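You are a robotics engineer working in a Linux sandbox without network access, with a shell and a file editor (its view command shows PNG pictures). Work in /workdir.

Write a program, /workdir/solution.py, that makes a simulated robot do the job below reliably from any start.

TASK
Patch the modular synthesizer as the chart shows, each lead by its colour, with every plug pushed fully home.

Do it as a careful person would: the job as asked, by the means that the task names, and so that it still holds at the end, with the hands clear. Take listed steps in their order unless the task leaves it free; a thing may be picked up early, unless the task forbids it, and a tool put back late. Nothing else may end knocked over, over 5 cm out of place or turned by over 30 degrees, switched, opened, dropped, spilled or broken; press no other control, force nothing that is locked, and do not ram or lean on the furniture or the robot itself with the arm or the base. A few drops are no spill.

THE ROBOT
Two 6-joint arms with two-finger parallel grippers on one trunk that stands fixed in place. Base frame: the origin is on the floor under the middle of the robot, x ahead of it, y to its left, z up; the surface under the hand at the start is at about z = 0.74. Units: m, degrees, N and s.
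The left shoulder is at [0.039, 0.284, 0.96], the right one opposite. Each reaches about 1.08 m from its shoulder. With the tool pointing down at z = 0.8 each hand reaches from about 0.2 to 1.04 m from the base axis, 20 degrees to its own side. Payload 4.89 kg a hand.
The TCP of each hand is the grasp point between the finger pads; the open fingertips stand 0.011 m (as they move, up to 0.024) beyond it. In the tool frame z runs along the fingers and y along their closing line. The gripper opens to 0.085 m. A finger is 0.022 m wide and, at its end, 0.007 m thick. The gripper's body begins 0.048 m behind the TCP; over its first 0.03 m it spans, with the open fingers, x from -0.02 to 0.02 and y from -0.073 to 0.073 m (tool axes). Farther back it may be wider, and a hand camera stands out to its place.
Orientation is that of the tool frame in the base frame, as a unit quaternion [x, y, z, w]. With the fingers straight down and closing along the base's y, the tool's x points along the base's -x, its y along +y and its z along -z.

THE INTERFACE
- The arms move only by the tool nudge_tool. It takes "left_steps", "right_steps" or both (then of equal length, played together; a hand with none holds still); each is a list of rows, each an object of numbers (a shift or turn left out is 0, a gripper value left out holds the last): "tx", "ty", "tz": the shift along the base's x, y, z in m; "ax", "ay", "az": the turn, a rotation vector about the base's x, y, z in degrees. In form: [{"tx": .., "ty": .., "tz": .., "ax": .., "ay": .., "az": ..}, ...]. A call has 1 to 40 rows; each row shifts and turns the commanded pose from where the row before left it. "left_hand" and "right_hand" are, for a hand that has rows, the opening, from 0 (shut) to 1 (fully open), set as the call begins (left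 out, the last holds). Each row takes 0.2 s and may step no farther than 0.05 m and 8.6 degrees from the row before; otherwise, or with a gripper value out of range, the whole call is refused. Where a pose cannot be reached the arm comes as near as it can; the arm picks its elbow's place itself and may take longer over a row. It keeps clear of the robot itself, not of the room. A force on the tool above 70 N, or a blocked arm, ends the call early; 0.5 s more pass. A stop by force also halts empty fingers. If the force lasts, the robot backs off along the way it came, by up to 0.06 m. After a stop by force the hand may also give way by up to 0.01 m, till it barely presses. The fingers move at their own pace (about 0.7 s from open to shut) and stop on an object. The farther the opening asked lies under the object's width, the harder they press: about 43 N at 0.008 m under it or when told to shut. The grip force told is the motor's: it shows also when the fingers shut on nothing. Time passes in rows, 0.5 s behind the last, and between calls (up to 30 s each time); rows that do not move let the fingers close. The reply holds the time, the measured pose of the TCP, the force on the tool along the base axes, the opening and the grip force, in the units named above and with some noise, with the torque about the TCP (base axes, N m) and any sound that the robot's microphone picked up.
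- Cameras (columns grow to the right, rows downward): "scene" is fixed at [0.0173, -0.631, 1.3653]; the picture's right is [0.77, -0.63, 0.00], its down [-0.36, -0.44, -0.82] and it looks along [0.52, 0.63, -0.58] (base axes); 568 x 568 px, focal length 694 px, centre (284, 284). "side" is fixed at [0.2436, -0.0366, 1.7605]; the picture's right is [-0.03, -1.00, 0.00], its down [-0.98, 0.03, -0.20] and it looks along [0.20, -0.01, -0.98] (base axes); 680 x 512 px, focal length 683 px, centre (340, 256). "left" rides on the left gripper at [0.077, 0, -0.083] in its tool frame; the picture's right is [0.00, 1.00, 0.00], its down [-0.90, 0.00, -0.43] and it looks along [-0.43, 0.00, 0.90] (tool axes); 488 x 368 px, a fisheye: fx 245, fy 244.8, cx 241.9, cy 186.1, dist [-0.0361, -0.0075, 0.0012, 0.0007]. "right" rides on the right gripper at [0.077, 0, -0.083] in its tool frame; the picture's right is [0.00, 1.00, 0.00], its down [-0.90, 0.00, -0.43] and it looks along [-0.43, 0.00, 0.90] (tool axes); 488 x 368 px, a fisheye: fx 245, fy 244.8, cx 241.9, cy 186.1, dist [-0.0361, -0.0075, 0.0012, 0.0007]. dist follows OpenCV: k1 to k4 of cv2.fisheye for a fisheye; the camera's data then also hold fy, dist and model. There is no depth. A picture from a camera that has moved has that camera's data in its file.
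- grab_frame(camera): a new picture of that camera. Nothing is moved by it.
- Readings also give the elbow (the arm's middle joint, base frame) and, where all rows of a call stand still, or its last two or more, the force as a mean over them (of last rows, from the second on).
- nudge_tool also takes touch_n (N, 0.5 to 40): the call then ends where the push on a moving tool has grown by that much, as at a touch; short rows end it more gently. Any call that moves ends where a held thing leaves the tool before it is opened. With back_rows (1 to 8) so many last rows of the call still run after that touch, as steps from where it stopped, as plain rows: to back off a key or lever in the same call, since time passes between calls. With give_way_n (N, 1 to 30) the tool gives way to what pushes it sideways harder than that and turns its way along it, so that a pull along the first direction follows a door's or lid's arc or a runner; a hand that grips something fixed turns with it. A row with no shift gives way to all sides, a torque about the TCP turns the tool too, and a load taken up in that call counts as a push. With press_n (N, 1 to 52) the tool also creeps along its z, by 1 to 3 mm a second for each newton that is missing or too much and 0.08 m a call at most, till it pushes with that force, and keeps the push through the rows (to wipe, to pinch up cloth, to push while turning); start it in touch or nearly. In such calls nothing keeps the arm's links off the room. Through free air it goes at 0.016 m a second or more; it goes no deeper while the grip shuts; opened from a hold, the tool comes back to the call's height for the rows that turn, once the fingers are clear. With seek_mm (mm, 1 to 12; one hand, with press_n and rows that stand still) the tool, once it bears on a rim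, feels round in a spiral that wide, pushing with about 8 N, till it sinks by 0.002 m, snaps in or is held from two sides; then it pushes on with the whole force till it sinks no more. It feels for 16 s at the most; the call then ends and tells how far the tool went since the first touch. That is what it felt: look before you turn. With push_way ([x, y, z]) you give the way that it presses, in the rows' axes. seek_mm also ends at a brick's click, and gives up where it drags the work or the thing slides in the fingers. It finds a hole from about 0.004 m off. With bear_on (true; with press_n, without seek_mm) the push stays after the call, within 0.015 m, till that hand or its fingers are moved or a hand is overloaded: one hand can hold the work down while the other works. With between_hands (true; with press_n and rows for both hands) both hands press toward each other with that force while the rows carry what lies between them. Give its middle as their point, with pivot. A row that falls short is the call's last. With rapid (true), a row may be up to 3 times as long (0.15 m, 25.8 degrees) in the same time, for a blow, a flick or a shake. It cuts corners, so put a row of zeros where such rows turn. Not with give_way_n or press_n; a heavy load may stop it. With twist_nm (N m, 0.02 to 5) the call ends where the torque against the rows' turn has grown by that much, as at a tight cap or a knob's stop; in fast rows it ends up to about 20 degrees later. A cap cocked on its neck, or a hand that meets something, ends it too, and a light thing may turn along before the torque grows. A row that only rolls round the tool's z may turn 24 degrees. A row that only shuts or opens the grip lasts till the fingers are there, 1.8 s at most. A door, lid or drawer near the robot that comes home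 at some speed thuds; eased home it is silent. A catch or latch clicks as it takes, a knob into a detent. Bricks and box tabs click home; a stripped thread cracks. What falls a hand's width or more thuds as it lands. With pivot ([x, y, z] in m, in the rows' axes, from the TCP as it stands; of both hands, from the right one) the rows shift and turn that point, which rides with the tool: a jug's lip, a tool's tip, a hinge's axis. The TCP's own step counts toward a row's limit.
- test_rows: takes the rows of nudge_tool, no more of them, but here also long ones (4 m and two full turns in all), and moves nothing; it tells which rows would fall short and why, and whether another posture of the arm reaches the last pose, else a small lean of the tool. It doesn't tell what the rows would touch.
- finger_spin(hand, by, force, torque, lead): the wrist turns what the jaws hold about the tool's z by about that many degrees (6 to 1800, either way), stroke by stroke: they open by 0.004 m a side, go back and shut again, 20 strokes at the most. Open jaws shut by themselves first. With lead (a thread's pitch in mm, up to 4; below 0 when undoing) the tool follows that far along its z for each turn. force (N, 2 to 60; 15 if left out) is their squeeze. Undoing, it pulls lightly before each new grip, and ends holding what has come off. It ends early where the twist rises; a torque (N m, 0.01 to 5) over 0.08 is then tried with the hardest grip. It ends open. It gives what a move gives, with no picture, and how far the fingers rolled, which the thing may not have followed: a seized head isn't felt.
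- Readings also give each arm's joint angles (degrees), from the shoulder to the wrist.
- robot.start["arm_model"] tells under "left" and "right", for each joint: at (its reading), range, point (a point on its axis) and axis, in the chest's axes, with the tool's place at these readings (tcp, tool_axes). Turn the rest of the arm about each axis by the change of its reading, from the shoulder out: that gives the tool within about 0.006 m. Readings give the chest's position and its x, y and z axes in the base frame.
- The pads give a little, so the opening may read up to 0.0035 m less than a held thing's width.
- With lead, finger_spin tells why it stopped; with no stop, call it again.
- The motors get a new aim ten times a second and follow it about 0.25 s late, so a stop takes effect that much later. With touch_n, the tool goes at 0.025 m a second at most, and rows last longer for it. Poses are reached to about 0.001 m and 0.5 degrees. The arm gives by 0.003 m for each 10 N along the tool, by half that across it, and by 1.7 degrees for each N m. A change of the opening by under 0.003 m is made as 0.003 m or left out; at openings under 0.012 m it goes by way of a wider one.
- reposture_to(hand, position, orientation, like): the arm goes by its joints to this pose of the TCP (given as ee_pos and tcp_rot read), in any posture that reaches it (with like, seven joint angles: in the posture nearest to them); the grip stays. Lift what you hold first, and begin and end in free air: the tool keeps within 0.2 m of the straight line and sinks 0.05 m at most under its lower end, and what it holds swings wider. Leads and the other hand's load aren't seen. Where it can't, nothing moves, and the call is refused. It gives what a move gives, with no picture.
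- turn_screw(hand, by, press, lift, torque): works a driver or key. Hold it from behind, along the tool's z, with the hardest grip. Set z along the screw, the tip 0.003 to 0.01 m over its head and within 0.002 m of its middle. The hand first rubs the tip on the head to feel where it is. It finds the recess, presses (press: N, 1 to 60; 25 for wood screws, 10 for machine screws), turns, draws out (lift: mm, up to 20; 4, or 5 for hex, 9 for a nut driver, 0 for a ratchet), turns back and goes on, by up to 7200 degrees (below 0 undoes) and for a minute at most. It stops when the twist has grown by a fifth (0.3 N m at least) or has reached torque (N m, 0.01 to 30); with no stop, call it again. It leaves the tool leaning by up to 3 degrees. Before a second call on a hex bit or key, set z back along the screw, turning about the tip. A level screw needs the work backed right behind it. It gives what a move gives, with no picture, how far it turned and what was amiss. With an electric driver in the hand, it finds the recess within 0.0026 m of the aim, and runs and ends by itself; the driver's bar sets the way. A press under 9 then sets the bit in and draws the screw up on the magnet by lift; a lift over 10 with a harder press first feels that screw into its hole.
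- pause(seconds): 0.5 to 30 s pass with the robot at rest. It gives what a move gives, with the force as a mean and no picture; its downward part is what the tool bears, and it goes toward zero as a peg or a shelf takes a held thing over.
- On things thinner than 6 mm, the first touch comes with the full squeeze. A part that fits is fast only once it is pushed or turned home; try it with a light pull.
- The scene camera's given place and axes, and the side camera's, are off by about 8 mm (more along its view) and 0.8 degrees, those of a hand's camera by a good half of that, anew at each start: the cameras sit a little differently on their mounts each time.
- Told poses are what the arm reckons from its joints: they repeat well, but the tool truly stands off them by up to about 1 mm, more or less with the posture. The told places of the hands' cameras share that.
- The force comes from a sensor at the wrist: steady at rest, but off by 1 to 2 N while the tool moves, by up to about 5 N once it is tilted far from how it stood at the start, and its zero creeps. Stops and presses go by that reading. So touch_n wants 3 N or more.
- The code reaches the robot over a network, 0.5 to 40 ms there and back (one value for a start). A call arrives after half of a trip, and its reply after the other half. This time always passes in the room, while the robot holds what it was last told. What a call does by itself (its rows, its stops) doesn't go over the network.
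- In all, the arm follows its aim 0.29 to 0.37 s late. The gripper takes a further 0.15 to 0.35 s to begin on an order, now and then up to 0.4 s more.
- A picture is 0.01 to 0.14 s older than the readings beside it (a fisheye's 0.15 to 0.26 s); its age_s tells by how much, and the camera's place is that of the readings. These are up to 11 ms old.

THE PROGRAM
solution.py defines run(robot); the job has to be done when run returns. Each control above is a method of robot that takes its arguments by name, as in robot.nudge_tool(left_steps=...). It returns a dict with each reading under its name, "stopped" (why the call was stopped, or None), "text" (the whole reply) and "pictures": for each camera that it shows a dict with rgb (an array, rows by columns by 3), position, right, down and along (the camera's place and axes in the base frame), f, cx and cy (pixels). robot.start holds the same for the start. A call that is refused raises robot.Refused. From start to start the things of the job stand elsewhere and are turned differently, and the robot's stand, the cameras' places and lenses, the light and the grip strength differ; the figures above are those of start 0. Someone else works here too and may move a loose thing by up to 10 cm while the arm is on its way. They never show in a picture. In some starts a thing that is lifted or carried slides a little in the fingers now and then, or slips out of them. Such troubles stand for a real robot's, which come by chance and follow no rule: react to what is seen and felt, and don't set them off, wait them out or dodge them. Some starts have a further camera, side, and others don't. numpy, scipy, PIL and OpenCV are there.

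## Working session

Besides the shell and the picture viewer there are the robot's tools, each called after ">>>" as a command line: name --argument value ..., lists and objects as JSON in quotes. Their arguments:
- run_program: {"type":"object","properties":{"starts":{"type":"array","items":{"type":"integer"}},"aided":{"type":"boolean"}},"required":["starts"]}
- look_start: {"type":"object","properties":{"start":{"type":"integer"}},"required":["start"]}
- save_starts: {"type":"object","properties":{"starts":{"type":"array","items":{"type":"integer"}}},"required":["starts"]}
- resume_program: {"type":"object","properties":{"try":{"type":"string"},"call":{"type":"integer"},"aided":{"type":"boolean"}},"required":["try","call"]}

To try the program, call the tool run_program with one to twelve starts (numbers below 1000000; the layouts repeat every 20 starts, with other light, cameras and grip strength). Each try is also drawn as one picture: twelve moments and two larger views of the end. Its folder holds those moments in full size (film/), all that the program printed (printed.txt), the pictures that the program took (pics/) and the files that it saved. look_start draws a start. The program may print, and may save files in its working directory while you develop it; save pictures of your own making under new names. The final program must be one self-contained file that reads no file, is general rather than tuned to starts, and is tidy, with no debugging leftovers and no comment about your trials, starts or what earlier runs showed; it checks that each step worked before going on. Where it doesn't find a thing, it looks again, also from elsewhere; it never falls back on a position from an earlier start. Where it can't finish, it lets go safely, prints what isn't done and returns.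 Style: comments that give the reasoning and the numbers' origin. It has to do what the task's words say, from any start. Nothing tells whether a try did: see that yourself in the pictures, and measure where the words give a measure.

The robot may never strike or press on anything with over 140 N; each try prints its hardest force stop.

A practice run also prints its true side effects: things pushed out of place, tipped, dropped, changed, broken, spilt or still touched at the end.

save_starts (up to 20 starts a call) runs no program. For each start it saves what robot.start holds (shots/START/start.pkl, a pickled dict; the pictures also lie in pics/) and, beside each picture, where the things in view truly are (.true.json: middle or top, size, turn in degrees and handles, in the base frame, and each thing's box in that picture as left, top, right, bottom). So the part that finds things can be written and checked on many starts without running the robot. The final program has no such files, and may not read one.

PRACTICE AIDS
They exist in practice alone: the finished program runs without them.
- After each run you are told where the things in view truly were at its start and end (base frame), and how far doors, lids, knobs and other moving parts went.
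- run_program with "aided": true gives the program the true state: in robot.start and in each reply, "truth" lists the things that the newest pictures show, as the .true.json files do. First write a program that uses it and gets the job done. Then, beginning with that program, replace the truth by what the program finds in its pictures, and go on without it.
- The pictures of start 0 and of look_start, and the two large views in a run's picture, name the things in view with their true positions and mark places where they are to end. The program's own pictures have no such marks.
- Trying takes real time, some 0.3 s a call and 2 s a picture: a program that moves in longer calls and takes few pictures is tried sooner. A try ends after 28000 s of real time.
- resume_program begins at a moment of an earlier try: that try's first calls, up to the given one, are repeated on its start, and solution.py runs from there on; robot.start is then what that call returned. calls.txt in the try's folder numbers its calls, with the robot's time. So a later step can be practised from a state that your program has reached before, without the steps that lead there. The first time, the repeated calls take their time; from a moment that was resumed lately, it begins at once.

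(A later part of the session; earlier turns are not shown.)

```bash
cd /workdir && ls && wc -l src/*.py
```

```text
build.sh
dev.py
e1.py
e2.py
e3.py
e4.py
e5.py
e6.py
e7.py
explib.py
held.pkl
heldE.npy
lay.py
lg.py
lib0.py
log.txt
mont.py
pics
resume.py
runs
shots
solution.py
src
src_v1
src_v2
src_v3
src_v4
start0
sy.py
t1.py
t10.py
t11.py
t12.py
t13.py
t13a.py
t14.py
t2.py
t3.py
t4.py
t5.py
t6.py
t7.py
t8.py
t9.py
tr.py
v
x1.py
x2.py
  182 src/a_base.py
  114 src/b_view.py
  213 src/c_boards.py
  171 src/d_plugs.py
   32 src/dev_hands.py
   98 src/e_room.py
  223 src/f_hands.py
  140 src/g_grasps.py
  540 src/h_job.py
   18 src/x_exp.py
  105 src/z_dev.py
 1836 total
```

```bash
cd /workdir && cat src/a_*.py src/b_*.py src/c_*.py
```

```text
import cv2
import numpy as np
from scipy import ndimage, optimize
from scipy.spatial import cKDTree
from scipy.spatial.transform import Rotation

UP = np.array([0.0, 0.0, 1.0])
HANDS = ("left", "right")
OTHER = {"left": "right", "right": "left"}
SIDE = {"left": 1.0, "right": -1.0}     # sign of y on the hand's own side
TABLE_Z = 0.74
FULL_OPEN = 0.085
NO_SPHERES = np.zeros((0, 4))


def unit(v):
    return v / np.linalg.norm(v, axis=-1, keepdims=True)


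def heading(degrees):
    """The level unit vector at this angle from the base's x."""
    a = np.radians(degrees)
    return np.stack([np.cos(a), np.sin(a), 0.0 * a], -1)


def turn(rotvec):
    return Rotation.from_rotvec(rotvec).as_matrix()


def angle_between(a, b):
    return np.degrees(np.arccos(np.clip(unit(a) @ unit(b), -1, 1)))


def aim(yaw, lean):
    """Tool axes with the fingers leaning from straight down toward `yaw`.

    The camera rides on the side that faces away from `yaw`.
    """
    down = np.diag([-1.0, 1.0, -1.0])
    return turn(np.multiply.outer(np.radians(yaw), UP)) @ turn([0, -np.radians(lean), 0]) @ down


def ramp(x, zero, one):
    return np.clip((x - zero) / (one - zero), 0.0, 1.0)


def search(score, middle, spread, step):
    """The best point within `spread` of `middle` and its score: a grid, then ever finer ones round the best."""
    def grid(centre, half, step):
        axes = [c + s * np.arange(-round(h / s), round(h / s) + 1) for c, h, s in zip(centre, half, step)]
        return np.stack(np.meshgrid(*axes), -1).reshape(-1, len(axes))

    points, step = grid(middle, spread, step), np.array(step)
    for keep in (24, 8, 3, 1):
        scores = np.concatenate([score(points[k:k + 4000]) for k in range(0, len(points), 4000)])
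        best, step = points[np.argsort(-scores)[:keep]], step / 2
        points = np.concatenate([grid(point, step, step) for point in best])
    return best[0], float(scores.max())


# ---------------------------------------------------------------- robot shape

def finger_reach(width):
    """How far the fingertips stand beyond the TCP: they swing on 57 mm links."""
    return 0.024 - 0.057 + np.sqrt(0.057 ** 2 - (width / 2 - 0.005) ** 2)


def finger_boxes(width):
    """The two fingers as (low corner, high corner) in the tool frame."""
    tip, inner = finger_reach(width), width / 2
    return [(np.array([-0.011, y, tip - 0.044]), np.array([0.011, y + 0.013, tip]))
            for y in (inner, -inner - 0.013)]


def chain(a, b, radius, count):
    """Spheres (x, y, z, radius) from a to b; a and b may be stacks of points."""
    t = np.linspace(0, 1, count)[:, None]
    centres = np.asarray(a)[..., None, :] * (1 - t) + np.asarray(b)[..., None, :] * t
    return np.concatenate([centres, np.full(centres.shape[:-1] + (1,), radius)], -1)


def gripper_spheres(width):
    """The gripper behind its fingers, in the tool frame, as measured from side views."""
    tip, half, opened = finger_reach(width), width / 2, width / FULL_OPEN
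    parts = [chain([0, -0.022, -0.070], [0, 0.022, -0.070], 0.024, 3),         # palm
             chain([0, 0, -0.110], [0, 0, -0.240], 0.040, 6),                   # motor and wrist
             chain([-0.043, 0, -0.092], [-0.043, 0, -0.112], 0.026, 2),         # box at its back
             chain([0.082, 0, -0.098], [0.082, 0, -0.098], 0.023, 1)]           # camera
    for s in (1, -1):
        knuckle = [0, s * (0.057 + 0.010 * opened), -0.067 - 0.019 * opened]
        parts.append(chain([0, s * (half + 0.022), tip - 0.051], knuckle, 0.013, 5))
        parts.append(chain([0, s * (half + 0.004), tip - 0.050], [0, s * 0.013, -0.060], 0.016, 3))
    return np.concatenate(parts)


def finger_points(width):
    """Points on the fingers' outlines, as spheres of no size."""
    grids = [np.stack(np.meshgrid(*map(np.linspace, lo, hi, (3, 2, 4))), -1).reshape(-1, 3)
             for lo, hi in finger_boxes(width)]
    return np.pad(np.concatenate(grids), ((0, 0), (0, 1)))


def placed(spheres, p, R):
    """Tool-frame spheres at one pose or at a stack of poses."""
    centres = p[..., None, :] + spheres[:, :3] @ np.swapaxes(R, -1, -2)
    radii = np.broadcast_to(spheres[:, 3:], centres.shape[:-1] + (1,))
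    return np.concatenate([centres, radii], -1)


def sphere_gaps(spheres, others):
    """For each sphere, the gap to the nearest of the others."""
    apart = np.linalg.norm(spheres[..., :, None, :3] - others[..., None, :, :3], axis=-1)
    return (apart - others[..., None, :, 3]).min(-1, initial=np.inf) - spheres[..., 3]


UPPER_ARM, FROM_WRIST = np.s_[:6], np.s_[14:]       # among the spheres of an arm


class Arm:
    """Closed-form kinematics of one arm, in the elbow-up posture that it starts in."""

    def __init__(self, model, chest):
        point, axis = np.array(model["point"]) + chest, np.array(model["axis"])
        tcp, across = np.array(model["tcp"]) + chest, axis[1]

        def in_plane(v):
            return np.linalg.norm(v - (v @ across) * across)

        wrist = point[5] + ((tcp - point[5]) @ axis[5]) * axis[5]
        self.base, self.sense = point[0], np.sign(axis[0][2])
        self.offset = (wrist - self.base) @ across
        self.upper, self.fore = in_plane(point[3] - point[1]), in_plane(point[4] - point[3])
        self.link, self.tool = np.linalg.norm(wrist - point[5]), np.linalg.norm(tcp - wrist)
        self.limits = np.delete(np.array(model["range"]), 2, 0)     # the third entry is no joint

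    def solve(self, p, R):
        """Joint angles (NaN out of reach) and the links' spheres for a stack of poses."""
        x, z = R[..., 0], R[..., 2]
        wrist = p - self.tool * z
        d = wrist - self.base
        with np.errstate(invalid="ignore"):
            swing = np.arctan2(d[:, 1], d[:, 0]) - np.arcsin(self.offset / np.hypot(d[:, 0], d[:, 1]))
            out = np.stack([np.cos(swing), np.sin(swing), 0 * swing], -1)
            across = np.cross(UP, out)
            link = unit(np.cross(z, across))
            cuff = wrist - self.link * link
            r, h = ((cuff - self.base) * out).sum(-1), cuff[:, 2] - self.base[2]
            bend = np.arccos((r * r + h * h - self.upper ** 2 - self.fore ** 2) / (2 * self.upper * self.fore))
        lift = np.arctan2(r, h) - np.arctan2(self.fore * np.sin(bend), self.upper + self.fore * np.cos(bend))
        pitch = lift + bend + np.arctan2(link[:, 2], (link * out).sum(-1))
        tilt = np.pi / 2 - self.sense * np.arcsin((z * across).sum(-1))
        roll = -self.sense * np.arctan2((np.cross(link, x) * z).sum(-1), -(link * x).sum(-1))
        joints = np.degrees(np.stack([self.sense * swing, lift, bend, pitch, tilt, roll], -1))
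        elbow = self.base + self.upper * (np.sin(lift)[:, None] * out + np.cos(lift)[:, None] * UP)
        aside = self.offset * across
        spheres = np.concatenate([chain(self.base + aside, elbow + aside, 0.062, 6),
                                  chain(elbow, cuff - aside, 0.055, 8),
                                  chain(cuff - 1.2 * aside, cuff, 0.050, 4),
                                  chain(cuff - 0.02 * link, wrist, 0.050, 4),
                                  chain(wrist - 0.02 * z, wrist, 0.048, 2)], 1)
        return joints, spheres

    def slack(self, joints):
        """Degrees left to the nearest joint stop; a near-straight elbow counts as one."""
        room = np.minimum(joints - self.limits[:, 0], self.limits[:, 1] - joints).min(-1)
        return np.nan_to_num(np.minimum(room, joints[:, 2] - 15), nan=-90.0)


def poses_between(start, goal, count):
    """Poses evenly spaced on the straight move from `start` to `goal`, without the start itself."""
    t = np.arange(1, count + 1)[:, None] / count
    rotvec = Rotation.from_matrix(goal[1] @ start[1].T).as_rotvec()
    return start[0] + t * (goal[0] - start[0]), turn(t * rotvec) @ start[1]


def poses_along(start, goals, step, degrees):
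    """Poses on straight moves through `goals`, at most `step` and `degrees` apart."""
    legs = []
    for a, b in zip([start] + goals, goals):
        angle = np.degrees(Rotation.from_matrix(b[1] @ a[1].T).magnitude())
        legs.append(poses_between(a, b, int(max(np.linalg.norm(b[0] - a[0]) / step, angle / degrees)) + 1))
    return tuple(np.concatenate(part) for part in zip(*legs))


# -------------------------------------------------------------------- cameras

FAR = 10.0


class Lens:
    """What belongs to one hand's camera: its fisheye model, mounting error and colour cast."""

    def __init__(self, picture):
        self.focal = np.array([picture["f"], picture.get("fy", picture["f"])])
        self.centre = np.array([picture["cx"], picture["cy"]])
        self.k = np.array(picture.get("dist", np.zeros(4)))
        self.mount = np.zeros(6)        # rotation vector and shift, in the camera's axes
        self.gain = np.ones(3, np.float32)
        rows, cols = picture["rgb"].shape[:2]
        m = (np.stack(np.meshgrid(np.arange(cols), np.arange(rows)), -1) - self.centre) / self.focal
        radius = np.maximum(np.linalg.norm(m, axis=-1), 1e-9)
        table = np.linspace(0, 1.5, 1500)
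        theta = np.interp(radius, self.distort(table), table)
        self.rays = np.dstack([m * (np.sin(theta) / radius)[..., None], np.cos(theta)])
        self.lit = radius < 1.02        # the fisheye's image circle; the corners are black

    def distort(self, theta):
        t = theta * theta
        return theta * (1 + t * (self.k[0] + t * (self.k[1] + t * (self.k[2] + t * self.k[3]))))

    def pixel(self, q):
        r = np.maximum(np.hypot(q[..., 0], q[..., 1]), 1e-9)
        theta = np.minimum(np.arctan2(r, q[..., 2]), 1.5)
        return q[..., :2] * (self.distort(theta) / r)[..., None] * self.focal + self.centre


class View:
    """One picture of a hand's camera, with the shape of the robot when it was taken."""

    def __init__(self, hand, picture, lens, grippers, links):
        self.hand, self.lens, self.raw = hand, lens, picture["rgb"]
        self.grippers, self.links = grippers, links     # {hand: (p, R, width)}, other arm's spheres
        u, _, vt = np.linalg.svd(np.array([picture[k] for k in ("right", "down", "along")]).T)
        self.told = (np.array(picture["position"]), u @ vt)
        self.wobble = np.zeros(6)       # the arm's own error in this picture, once the panel has shown it
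        self.refresh()

    def refresh(self):
        """Apply the lens's present calibration."""
        self.eye, self.axes = self.mounted(self.lens.mount + self.wobble)
        self.rgb = self.raw.astype(np.float32) * self.lens.gain
        self.cache = {}

    def mounted(self, error):
        eye, axes = self.told
        return eye + axes @ error[3:], axes @ turn(error[:3])

    def pixel(self, points):
        return self.lens.pixel((points - self.eye) @ self.axes)

    def rays(self, window=np.s_[:, :]):
        return self.lens.rays[window] @ self.axes.T

    def sample(self, image, points, smooth=True):
        """Values of `image` where the points appear; zero outside the picture."""
        uv = self.pixel(points).astype(np.float32).reshape(-1, 2)
        n = len(uv)
        grid = np.pad(uv, ((0, -n % 1024), (0, 0))).reshape(-1, 1024, 2)    # remap wants a 2-D map
        got = cv2.remap(image, grid, None, cv2.INTER_LINEAR if smooth else cv2.INTER_NEAREST)
        return got.reshape((-1,) + image.shape[2:])[:n].reshape(points.shape[:-1] + image.shape[2:])

    def free_range(self):
        """How far each pixel sees before it meets the robot; zero in the black corners."""
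        if "range" not in self.cache:
            rays = self.rays(np.s_[::2, ::2]).astype(np.float32)
            depth = np.where(self.lens.lit[::2, ::2], FAR, 0.0)
            spheres = [self.links]
            for p, R, width in self.grippers.values():
                body = placed(gripper_spheres(width), p, R)
                spheres.append(body[np.linalg.norm(body[:, :3] - self.eye, axis=1) > body[:, 3] + 0.008])
                for lo, hi in finger_boxes(width):
                    depth = np.minimum(depth, box_depth((self.eye - p) @ R, rays @ R, lo - 0.0005, hi + 0.0005))
            spheres = np.concatenate(spheres)
            distances = np.linalg.norm(spheres[:, :3] - self.eye, axis=1)
            cones = np.sqrt(1 - np.minimum((spheres[:, 3] + 0.003) / distances, 1) ** 2)
            hit = rays @ unit(spheres[:, :3] - self.eye).T.astype(np.float32) > cones
            depth = np.minimum(depth, np.where(hit, (distances - spheres[:, 3]).astype(np.float32), FAR).min(-1))
            size = self.raw.shape[1::-1]
            self.cache["range"] = cv2.resize(depth.astype(np.float32), size, interpolation=cv2.INTER_NEAREST)
        return self.cache["range"]

    def open_pixels(self):
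        """1 where the picture surely shows the room and not the robot, else 0."""
        if "open" not in self.cache:
            self.cache["open"] = cv2.erode((self.free_range() == FAR).astype(np.float32), np.ones((7, 7)))
        return self.cache["open"]

    def sees(self, points):
        return self.sample(self.free_range(), points, False) > np.linalg.norm(points - self.eye, axis=-1)


def box_depth(origin, rays, lo, hi):
    """Distance along each ray to an axis-aligned box; infinite where it misses."""
    with np.errstate(divide="ignore", invalid="ignore"):
        a, b = (lo - origin) / rays, (hi - origin) / rays
    enter, leave = np.minimum(a, b).max(-1), np.maximum(a, b).min(-1)
    return np.where((enter <= leave) & (leave > 0), enter, np.inf)


def balance_colours(lens, views):
    """Set the gains that make the grey table, most of any overhead picture, neutral."""
    pixels = np.concatenate([v.raw[v.open_pixels() > 0] for v in views]).astype(np.float32)
    level = np.median(pixels, axis=0)
    for spread in (0.3, 0.15):
        level = np.median(pixels[np.abs(pixels / level - 1).max(1) < spread], axis=0)
    lens.gain = (1 / level).astype(np.float32)


# ------------------------------------------------------- synthesizer and chart
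# Both stand on the table, so each has a place (x, y, yaw). Their own frames have x to
# the back, y to the left and z up from the table. Sizes and colours were measured in
# rectified pictures; colours are relative to the table's grey.

MODULE_COLOURS = [(1.5, 1.5, 1.55), (0.45, 0.45, 0.45), (1.65, 1.6, 1.4), (0.65, 0.8, 1.0), (1.5, 1.5, 1.55)]
JACKS = [(module, row) for row in ("rear", "front") for module in range(5)]

MODULE_PITCH = 0.056
JACK_ROWS = {"rear": -0.0045, "front": -0.0445}
PANEL_HEIGHT, KNOB_HEIGHT = 0.0515, 0.064
SYNTH_HALF = np.array([0.067, 0.150])

CHART_LEAN = np.radians(28)
CHART_PITCH = 0.0775
CHART_ROWS = {"rear": 0.163, "front": 0.107}
CHART_HALF_WIDTH, CHART_LENGTH = 0.21, 0.30


def to_base(place, local):
    """Points of a thing's own frame in the base frame; `place` may be a stack."""
    x, y, yaw = (np.asarray(place)[..., i, None] for i in range(3))
    c, s = np.cos(np.radians(yaw)), np.sin(np.radians(yaw))
    a, b, z = np.asarray(local, x.dtype).reshape(-1, 3).T
    points = np.stack(np.broadcast_arrays(x + c * a - s * b, y + s * a + c * b, TABLE_Z + z), -1)
    return points.reshape(np.shape(place)[:-1] + np.shape(local))


def to_own(place, points):
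    return (points - [place[0], place[1], TABLE_Z]) @ turn(UP * np.radians(place[2]))


def on_panel(jack):
    return np.array([JACK_ROWS[jack[1]], (2 - jack[0]) * MODULE_PITCH, PANEL_HEIGHT])


def on_chart(left, up):
    return [up * np.sin(CHART_LEAN), left, up * np.cos(CHART_LEAN)]


def synth_pattern():
    """Points on the five modules, the wooden cheeks and the table round them, with their colours."""
    spots = []
    for back in (-0.052, -0.030, 0.008, 0.052):
        for module, colour in enumerate(MODULE_COLOURS):
            spots += [([back, (2 - module) * MODULE_PITCH + side, PANEL_HEIGHT], colour) for side in (-0.018, 0.018)]
        spots += [([back, side, PANEL_HEIGHT], (1.0, 0.66, 0.45)) for side in (-0.145, 0.145)]
    for back in (-0.085, 0.085):
        spots += [([back, (2 - module) * MODULE_PITCH, PANEL_HEIGHT], (0.8, 0.8, 0.8)) for module in range(5)]
    return tuple(np.array(column) for column in zip(*spots))


def chart_pattern():
    """Points on the chart's drawing of the modules and on its white margin, with their colours."""
    spots = []
    for module, colour in enumerate(MODULE_COLOURS):
        middle = (2 - module) * CHART_PITCH
        for up in (0.087, 0.130, 0.190, 0.232):
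            spots += [(on_chart(middle + side, up), colour) for side in (-0.031, 0.031)]
        for side in (-0.018, 0.018):
            spots.append((on_chart(middle + side, 0.213), (0.45, 0.45, 0.45)))      # a drawn knob
            spots += [(on_chart(middle + side, up), (1.6, 1.6, 1.6)) for up in (0.012, 0.072)]
    return tuple(np.array(column) for column in zip(*spots))


def tones(rgb):
    """Brightness and warmth, in a form in which a change of light only adds a constant."""
    log = np.log(rgb + 0.1)
    return np.stack([log.mean(-1), 1.5 * (log[..., 0] - log[..., 2])], -1).astype(np.float32)


def likeness(views, pattern, places):
    """Correlation of the pattern with the pictures at each place, weighted by what is in view."""
    local, expected = pattern[0], tones(pattern[1])
    points = to_base(places.astype(np.float32), local)
    total, weight = 0.0, 0.3        # a glimpse of a corner must not score like a full view
    for view in views:
        if "tones" not in view.cache:
            view.cache["tones"] = np.dstack([tones(cv2.GaussianBlur(view.rgb, (0, 0), 1.0)), view.open_pixels()])
        seen = view.sample(view.cache["tones"], points)
        w = (seen[..., 2:] > 0.99).astype(np.float32)
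        n = np.maximum(w.sum(1, keepdims=True), 1)
        a, b = (w * (t - (w * t).sum(1, keepdims=True) / n) for t in (seen[..., :2], expected))
        share = (n[:, 0, 0] / len(local)) ** 2
        total = total + share * (a * b).sum((1, 2)) / np.sqrt((a * a).sum((1, 2)) * (b * b).sum((1, 2)) + 1e-3)
        weight = weight + share
    return total / weight


def locate(views, pattern, middle, spread):
    """The best place for a pattern within `spread` of `middle`, and its score."""
    return search(lambda places: likeness(views, pattern, places), middle, spread, (0.012, 0.012, 8.0))


def fine_contrast(view):
    """Letters and edges without the shading behind them, between -1 and 1; zero on the robot."""
    if "fine" not in view.cache:
        log = np.log(view.rgb.mean(-1) + 0.1)
        view.cache["fine"] = np.tanh(4 * (cv2.GaussianBlur(log, (0, 0), 0.8) - cv2.GaussianBlur(log, (0, 0), 3.0))) * view.open_pixels()
    return view.cache["fine"]


class Lettering:
    """The print on the bare panel, learnt from pictures. It still fixes the place when most jacks are filled."""

    def __init__(self, views, place):
        spots = np.stack(np.meshgrid(np.arange(-0.064, 0.012, 0.0015), np.arange(-0.138, 0.139, 0.0015), PANEL_HEIGHT), -1).reshape(-1, 3)
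        shades = np.mean([view.sample(fine_contrast(view), to_base(place, spots)) for view in views], axis=0)
        # Half the spots are the darkest and half the lightest, so that plain darkness matches nothing.
        keep = np.argsort(shades)[np.r_[0:1200:3, -1200:0:3]]
        self.spots, self.shades = spots[keep], np.sign(shades[keep]).astype(np.float32)

    def locate(self, views, middle):
        """The best place within 2 cm and 4 degrees of `middle`, and its score."""
        def score(places):
            points = to_base(places.astype(np.float32), self.spots)
            return np.mean([view.sample(fine_contrast(view), points) @ self.shades for view in views], axis=0) / len(self.shades)

        return search(score, middle, (0.02, 0.01, 4), (0.002, 0.002, 1.0))


RING_PIXEL = 0.00035


def ring_filters(radius=0.007, count=8):
    """An orthonormal set of zero-mean round patterns, and the disc that they cover."""
    n = int(radius / RING_PIXEL) + 1
    r = np.hypot(*np.mgrid[-n:n + 1, -n:n + 1]) * RING_PIXEL / radius
    window = np.sqrt(ramp(r, 1.0, 0.85))
    waves = np.linalg.qr(np.stack([(window * np.cos(np.pi * k * r)).ravel() for k in range(count)], 1))[0]
    return [(window * wave.reshape(r.shape)).astype(np.float32) for wave in waves.T], (window ** 2).astype(np.float32)


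def find_rings(view, place, jacks, reach):
    """Pixels of these jacks' centres, sought within `reach` of where `place` puts them.

    A jack's metal ring is lighter or darker than its module and may flash in the light, so
    what is sought is only roundness: the share of the contrast that round patterns explain.
    """
    filters, disc = ring_filters()
    rim, n = len(disc) // 2, int(reach / RING_PIXEL)
    offsets = np.stack(np.mgrid[-n - rim:n + rim + 1, -n - rim:n + rim + 1], -1) * RING_PIXEL
    offsets = np.pad(offsets, ((0, 0), (0, 0), (0, 1)))
    grey, maps = view.rgb.mean(-1), {}
    for jack in jacks:
        points = to_base(place, on_panel(jack) + offsets)
        if view.sample(view.open_pixels(), points[n:-n:4, n:-n:4]).min() < 0.5:
            continue
        patch = view.sample(grey, points)
        patch -= patch.mean()
        parts = [cv2.matchTemplate(patch, f, cv2.TM_CCORR) ** 2 for f in filters]
        contrast = cv2.matchTemplate(patch * patch, disc, cv2.TM_CCORR) - parts[0]
        maps[jack] = sum(parts[1:]) / (contrast + 0.001 * disc.sum())
    if not maps:
        return {}
    # All jacks are off by about the same shift; that keeps a printed "O" from passing for one.
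    near = int(0.003 / RING_PIXEL)
    common = sum(ndimage.gaussian_filter(ndimage.maximum_filter(m, near), near / 2) for m in maps.values())
    i0, j0 = np.unravel_index(common.argmax(), common.shape)
    around = np.hypot(*(np.indices(common.shape) - np.array([i0, j0])[:, None, None])) < 1.5 * near
    found = {}
    for jack, m in maps.items():
        i, j = np.unravel_index((m * around).argmax(), m.shape)
        if m[i, j] > 0.5 and 0 < i < 2 * n and 0 < j < 2 * n and m[i, j] == m[i - 1:i + 2, j - 1:j + 2].max():
            shift = [k - n + (a - c) / (2 * (a - 2 * b + c) - 1e-9)
                     for k, (a, b, c) in ((i, m[i - 1:i + 2, j]), (j, m[i, j - 1:j + 2]))]
            found[jack] = view.pixel(to_base(place, on_panel(jack) + np.append(shift, 0) * RING_PIXEL))
    return found


def fit_panel(views, place, jacks, reach, lenses=()):
    """Refine the synthesizer's place from its empty jacks' rings, and with it the given lenses' mounts.

    Returns the place and how many ring sightings agree with it.
    """
    sightings = [(view, rings) for view in views for rings in [find_rings(view, place, jacks, reach)] if rings]
    if not sightings:
        return place, 0
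    local = [np.array([on_panel(jack) for jack in rings]) for _, rings in sightings]
    pixels = [np.array(list(rings.values())) for _, rings in sightings]
    # Unknowns are in units of their expected size: the mounts are off by about 0.5 degrees and
    # 5 mm, and the arm's reckoning by about half a millimetre in each single picture.
    place_unit, mount_unit = reach * np.array([0.5, 0.5, 200]), np.repeat([0.008, 0.005], 3)
    arm_unit = np.repeat([0.0008, 0.0004], 3)

    def unpack(x):
        blocks = x[3:].reshape(-1, 6)
        return place + x[:3] * place_unit, blocks[:len(lenses)] * mount_unit, blocks[len(lenses):] * arm_unit

    def misses(x):
        where, mounts, wobbles = unpack(x)
        out = []
        for (view, _), points, uv, wobble in zip(sightings, local, pixels, wobbles):
            mount = mounts[lenses.index(view.lens)] if view.lens in lenses else view.lens.mount
            eye, axes = view.mounted(mount + wobble)
            out.append(view.lens.pixel((to_base(where, points) - eye) @ axes) - uv)
        return np.concatenate(out)

    def residuals(x):
        e = misses(x) / 0.2     # a ring's centre is found to about 0.2 pixels
        return np.concatenate([(e / (1 + (e * e).sum(1, keepdims=True) / 9) ** 0.25).ravel(), x])

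    x = optimize.least_squares(residuals, np.zeros(3 + 6 * (len(lenses) + len(sightings))), max_nfev=25).x
    where, mounts, wobbles = unpack(x)
    agree = int((np.linalg.norm(misses(x), axis=1) < 1.0).sum())
    for lens, mount in zip(lenses, mounts):
        lens.mount = mount
    for (view, _), wobble in zip(sightings, wobbles):
        view.wobble = wobble
        view.refresh()
    return where, agree
```

```bash
cd /workdir && cat src/d_*.py src/e_*.py
```

```text
# ---------------------------------------------------------------------- plugs

# Hue (degrees) and saturation of each lead once the table is made neutral, and how far the hue
# may stray: half the way to the next colour on the table (another lead, a teal block, a module).
LEAD_COLOURS = {"red": (2.0, 0.65, 10), "orange": (22.0, 0.76, 10), "yellow": (46.5, 0.76, 11),
                "green": (131.0, 0.52, 25), "blue": (223.5, 0.63, 12)}

PIN_LENGTH, PIN_RADIUS, BARREL_LENGTH, BARREL_RADIUS = 0.014, 0.00175, 0.024, 0.006
# The outline as (distance behind the barrel's face, radius): barrel, strain relief, start of the cord.
OUTLINE = np.array([(s, BARREL_RADIUS) for s in (0.002, 0.004, 0.008, 0.012, 0.017, 0.021)]
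                   + [(0.029, 0.0038), (0.033, 0.0032), (0.038, 0.0022), (0.041, 0.0022)])


class Plug:
    """A plug by the middle of its barrel's face and the way from there to its cord."""

    def __init__(self, face, back, score=0.0):
        self.face, self.back, self.score = face, back, score
        self.tip, self.middle = face - PIN_LENGTH * back, face + BARREL_LENGTH / 2 * back

    def carried(self, p, R):
        """This plug, given in a tool frame, in the base frame."""
        return Plug(p + R @ self.face, R @ self.back, self.score)

    def seen_from(self, p, R):
        return Plug((self.face - p) @ R, self.back @ R, self.score)


def coloured(view, colour):
    """For each pixel, the share of it that a lead of this colour covers."""
    if colour not in view.cache:
        hue, saturation, value = cv2.split(cv2.cvtColor(cv2.GaussianBlur(view.rgb, (0, 0), 0.5), cv2.COLOR_RGB2HSV))
        own_hue, own_saturation, stray = LEAD_COLOURS[colour]
        chroma = saturation * value * ramp(np.abs((hue - own_hue + 180) % 360 - 180) / stray, 1.2, 0.7)
        # Saturation tells a lead from duller things (the 0.1 mutes the grain in black parts);
        # the comparison with the nearby peak puts the edge halfway whatever lies behind it.
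        strong = chroma / (value + 0.1) / (0.92 * own_saturation)
        edge = chroma / (cv2.dilate(chroma, np.ones((5, 5))) + 0.01)
        view.cache[colour] = np.minimum(np.minimum(strong, edge / 0.9), 1).astype(np.float32)
    return view.cache[colour]


def signed_distance(share, zoom):
    """Distance in pixels to the half-share edge, positive inside, on a grid `zoom` times finer."""
    inside = (cv2.resize(share, None, fx=zoom, fy=zoom, interpolation=cv2.INTER_LINEAR) > 0.5).astype(np.uint8)
    inner, outer = (np.minimum(cv2.distanceTransform(m, cv2.DIST_L2, 5), 1000) for m in (inside, 1 - inside))
    return np.where(inside, inner - 0.5, 0.5 - outer) / zoom


def barrel_points(views, colour, lo, hi):
    """The likeliest points in a box to lie in a barrel: of the right thickness from all sides."""
    points = np.stack(np.meshgrid(*[np.arange(a, b, 0.004, np.float32) for a, b in zip(lo, hi)]), -1).reshape(-1, 3)
    hits = np.zeros(len(points))
    for view in views:
        hits += view.sample(coloured(view, colour), points) > 0.5
    points = points[hits >= 2]
    if not len(points):
        return []
    total, weight = 0.0, 0.5
    for view in views:
        depth = signed_distance(coloured(view, colour), 1).astype(np.float32)
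        radius = BARREL_RADIUS * view.lens.focal[0] / np.linalg.norm(points - view.eye, axis=1)
        own, around = (view.sample(m, points) / radius for m in (depth, cv2.dilate(depth, np.ones((9, 9)))))
        seen = view.sees(points)
        total = total + seen * ramp(own, 0.25, 0.75) * ramp(around, 1.8, 1.3)
        weight = weight + seen
    score, best = total / weight, []
    while len(best) < 10 and score.max() > 0.2:
        best.append(points[score.argmax()])
        score[np.linalg.norm(points - best[-1], axis=1) < 0.015] = 0
    return best


def picture_axes(view, face, back):
    """Across and along a plug as the camera sees it, and how far its face bulges out in that view."""
    sight = unit(face - view.eye)
    across = unit(np.cross(back, sight) + 1e-9)
    return across, np.cross(sight, across), BARREL_RADIUS * np.abs((back * sight).sum(-1, keepdims=True))


def plug_score(views, colour, face, back):
    """For stacks of poses: near 1 where all views show a blunt barrel, alone, with a thin tail."""
    parts = {"barrel": [(s, a) for s in (0.003, 0.009, 0.015, 0.021) for a in (-0.003, 0.003)],
             "tail": [(0.029, 0), (0.035, 0), (0.041, 0)],
             "beside": [(s, a) for s in (0.003, 0.012, 0.021) for a in (-0.0095, 0.0095)],
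             "neck": [(0.039, -0.0045), (0.039, 0.0045)],
             "ahead": [(0, -0.003), (0, 0.003)]}
    s, a = np.concatenate(list(parts.values())).astype(np.float32).T[..., None]
    part = np.repeat(list(parts), [len(spots) for spots in parts.values()])
    filled, count = 0.0, 0.0
    for view in views:
        across, along, bulge = (v[:, None] for v in picture_axes(view, face, back))
        points = face[:, None] + s * back[:, None] + a * across - (part == "ahead")[:, None] * (bulge + 0.004) * along
        share, seen = ramp(view.sample(coloured(view, colour), points), 0.2, 0.6), view.sees(points)
        filled, count = filled + share * seen, count + seen

    def share_of(name):
        return filled[:, part == name].sum(1) / (count[:, part == name].sum(1) + 0.1)

    # A bent cord may cover one side of the neck; only a thick thing covers both.
    neck = (filled / (count + 0.1))[:, part == "neck"].min(1)
    return (share_of("barrel") * (0.3 + 0.7 * share_of("tail"))
            * ramp(share_of("beside"), 0.6, 0) * (1 - neck) * (1 - 0.8 * share_of("ahead")))


def fit_plug(views, colour, plug, pads=None):
    """Lay a plug's outline on the colour's edges in all views.

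    `pads` is the pose of a hand that holds it; its pads keep the plug in their middle plane.
    """
    zoom, maps = 3, []
    for view in views:
        half = int(0.045 * view.lens.focal[0] / np.linalg.norm(plug.middle - view.eye))
        corner = np.round(view.pixel(plug.middle)) - half
        crop = cv2.getRectSubPix(coloured(view, colour), (2 * half + 1,) * 2, tuple(map(float, corner + half)))
        maps.append((corner, signed_distance(crop, zoom)))
    sideways = np.linalg.svd(plug.back[None])[2][1:]
    arc = np.radians([50, 62, 118, 130])[:, None]       # the pin hides the middle of the face's rim

    def pose(x):
        return plug.face + 0.01 * x[:3], unit(plug.back + 0.3 * x[3:] @ sideways)

    def outline(view, face, back):
        across, along, bulge = picture_axes(view, face, back)
        sides = [face + OUTLINE[:, :1] * back + k * OUTLINE[:, 1:] * across for k in (-1, 1)]
        return np.concatenate(sides + [face + BARREL_RADIUS * np.cos(arc) * across - bulge * np.sin(arc) * along])

    def residuals(x, seen, tolerance):
        face, back = pose(x)
        out = [x]
        for view, (corner, distance), use in zip(views, maps, seen):
            uv = (view.pixel(outline(view, face, back)[use]) - corner + 0.5) * zoom - 0.5
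            e = ndimage.map_coordinates(distance, uv.T[::-1], order=1, mode="nearest") / 0.5    # good to half a pixel
            out.append(e / np.sqrt(1 + (e / tolerance) ** 2))
        if pads is not None:
            out.append([(face - pads[0]) @ pads[1][:, 1] / 0.0002, back @ pads[1][:, 1] / 0.005])
        return np.concatenate(out)

    x = np.zeros(5)
    for tolerance in (6.0, 2.0):
        seen = [view.sees(outline(view, *pose(x))) for view in views]
        x = optimize.least_squares(lambda y: residuals(y - 1, seen, tolerance), x + 1, diff_step=0.01, max_nfev=20).x - 1
    face, back = pose(x)
    return Plug(face, back, float(plug_score(views, colour, face[None], back[None])[0]))


def all_ways(count=300):
    """Unit vectors spread evenly over the sphere."""
    z, a = np.linspace(-1, 1, count), np.arange(count) * np.pi * (3 - np.sqrt(5))
    return np.stack([np.sqrt(1 - z * z) * np.cos(a), np.sqrt(1 - z * z) * np.sin(a), z], -1)


def find_plugs(views, colour, lo, hi):
    """The plugs of this colour in a box, in any attitude, the surest first."""
    backs = np.repeat(all_ways(), 6, 0)
    behind = np.tile(np.linspace(0.003, 0.023, 6), len(backs) // 6)[:, None]
    found = []
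    for point in barrel_points(views, colour, lo, hi):
        faces = point - behind * backs
        scores = plug_score(views, colour, faces, backs)
        if scores.max() > 0.25:
            found.append(fit_plug(views, colour, Plug(faces[scores.argmax()], backs[scores.argmax()])))
    # A weaker fit on a surer one's body is the same plug again, often the wrong way round.
    distinct, taken = [], NO_SPHERES
    for plug in sorted(found, key=lambda p: -p.score):
        if sphere_gaps(np.append(plug.middle, 0.0)[None], taken)[0] > 0:
            distinct.append(plug)
            taken = np.concatenate([taken, chain(plug.face, plug.face + 0.04 * plug.back, 0.010, 9)])
    return distinct


# ------------------------------------------------------------ chart's reading

def read_chart(views, place):
    """{colour: its two jacks, left one first}, or None unless every drawn lead has two clear ends."""
    ring = [(0.0055 * np.cos(a), 0.0055 * np.sin(a)) for a in np.arange(8) * np.pi / 4]     # dots are 8.5 mm in radius
    shifts = np.arange(-0.010, 0.0101, 0.002)
    local = np.array([[[on_chart((2 - module) * CHART_PITCH + a + left, CHART_ROWS[row] + b + up) for a, b in ring]
                       for module, row in JACKS] for left in shifts for up in shifts])
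    points = to_base(place, local)
    filled, count = 0.0, 0.1
    for view in views:
        seen = view.sees(points)
        filled = filled + np.stack([(seen * (view.sample(coloured(view, c), points) > 0.5)).sum(-1) for c in LEAD_COLOURS], -1)
        count = count + seen.sum(-1, keepdims=True)
    shares = filled / count
    shares = shares[shares.max(-1).sum(-1).argmax()]
    # A drawn cord that only crosses a jack covers under a third of the ring, a dot most of it.
    if ((shares.max(-1) > 0.35) & (shares.max(-1) < 0.6)).any():
        return None
    ends = {c: sorted(jack for jack, share in zip(JACKS, column) if share >= 0.6) for c, column in zip(LEAD_COLOURS, shares.T)}
    patch = {colour: jacks for colour, jacks in ends.items() if jacks}
    return patch if patch and all(len(jacks) == 2 for jacks in patch.values()) else None


# ------------------------------------------------------------------ obstacles

CELL = 0.01
GRID_ORIGIN = np.array([0.0, -0.85, TABLE_Z])
GRID_SHAPE = (120, 171, 40)
CHART_DEPTH = 0.193


def bare(view):
    """1 where a pixel shows bare table: wide, smooth and grey, which a pale label or cap is not."""
    if "bare" not in view.cache:
        _, saturation, value = cv2.split(cv2.cvtColor(cv2.GaussianBlur(view.rgb, (0, 0), 1.2), cv2.COLOR_RGB2HSV))
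        slope = np.hypot(*np.gradient(np.log(value + 0.1)))
        smooth = (saturation < 0.13) & (value > 0.35) & (slope < 0.03) & (view.open_pixels() > 0)
        labels, _ = ndimage.label(ndimage.binary_opening(smooth, iterations=1))
        wide = (np.bincount(labels.ravel()) > 2500)[labels] & (labels > 0)
        view.cache["bare"] = ndimage.binary_dilation(wide).astype(np.float32)
    return view.cache["bare"]


def box_distance(points, lo, hi):
    outside = np.maximum(np.subtract(lo, points), np.subtract(points, hi))
    return np.linalg.norm(np.maximum(outside, 0), axis=-1) + np.minimum(outside.max(-1), 0)


class Room:
    """What stands on the table: the synthesizer and chart by their sizes, the rest as carved from views.

    A point is free if some view shows bare table behind it, and solid if every view that
    should show table behind it shows something else.
    """

    def __init__(self, views, synth, chart):
        self.synth = synth
        cells = GRID_ORIGIN + CELL * np.stack(np.indices(GRID_SHAPE[:2] + (1,)), -1)[:, :, 0]
        covered = ~np.any([view.sample(bare(view), cells) > 0.9 for view in views], axis=0)
        # The table is convex, so what lies outside the hull of its bare part is floor.
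        labels, _ = ndimage.label(~covered)
        largest = np.argwhere(labels == np.bincount(labels.ravel())[1:].argmax() + 1)
        table = cv2.fillConvexPoly(np.zeros(GRID_SHAPE[:2], np.uint8), cv2.convexHull(largest[:, ::-1].astype(np.int32)), 1)
        self.table = table = cv2.erode(table, np.ones((3, 3)))
        covered &= (table > 0) & (np.abs(to_own(synth, cells)[..., :2]) > SYNTH_HALF + 0.02).any(-1)

        levels = np.arange(1, 26) * CELL
        points, free, judged = cells[covered][:, None] + levels[:, None] * UP, False, False
        for view in views:
            behind = view.eye + (points - view.eye) * ((view.eye[2] - TABLE_Z) / np.maximum(view.eye[2] - points[..., 2:], 1e-3))
            on_table = ndimage.map_coordinates(table, np.moveaxis((behind - GRID_ORIGIN)[..., :2] / CELL, -1, 0), order=0) > 0
            judged |= on_table & (view.sample(view.open_pixels(), points) > 0.9)
            free |= view.sample(bare(view), points) > 0.9
        solid = judged & ~free
        # A column ends at its first gap of 3 cm: a pale label may cut a shorter one into a bottle.
        unbroken = np.logical_and.accumulate(ndimage.maximum_filter1d(solid, 3, origin=-1), axis=1)
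        heights = np.zeros(GRID_SHAPE[:2])
        heights[covered] = (levels * solid * unbroken).max(1)
        # Leads are left out by their lowness; the rest grows by a cell for what carving nibbled off.
        heights = ndimage.maximum_filter(np.where(heights < 0.035, -1.0, heights + CELL), 3)
        back, left, _ = np.moveaxis(to_own(chart, cells), -1, 0)
        under_chart = (np.abs(left) < CHART_HALF_WIDTH + CELL) & (back > -CELL) & (back < CHART_DEPTH)
        heights[under_chart] = np.minimum((back + CELL) / np.tan(CHART_LEAN), CHART_LENGTH * np.cos(CHART_LEAN))[under_chart]
        self.heights = heights
        self.distance = (ndimage.distance_transform_edt(np.arange(GRID_SHAPE[2]) * CELL > heights[..., None]) - 0.5) * CELL

    def clearance(self, spheres):
        """For each sphere, the gap to the nearest thing."""
        centres = spheres[..., :3]
        own = to_own(self.synth, centres)
        gaps = [centres[..., 2] - TABLE_Z,
                box_distance(own, np.append(-SYNTH_HALF, 0), np.append(SYNTH_HALF, PANEL_HEIGHT)),
                box_distance(own, [0.02, -SYNTH_HALF[1], 0], np.append(SYNTH_HALF, KNOB_HEIGHT)),
                ndimage.map_coordinates(self.distance, np.moveaxis((centres - GRID_ORIGIN) / CELL, -1, 0), order=1, mode="nearest")]
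        return np.minimum.reduce(gaps) - spheres[..., 3]
```

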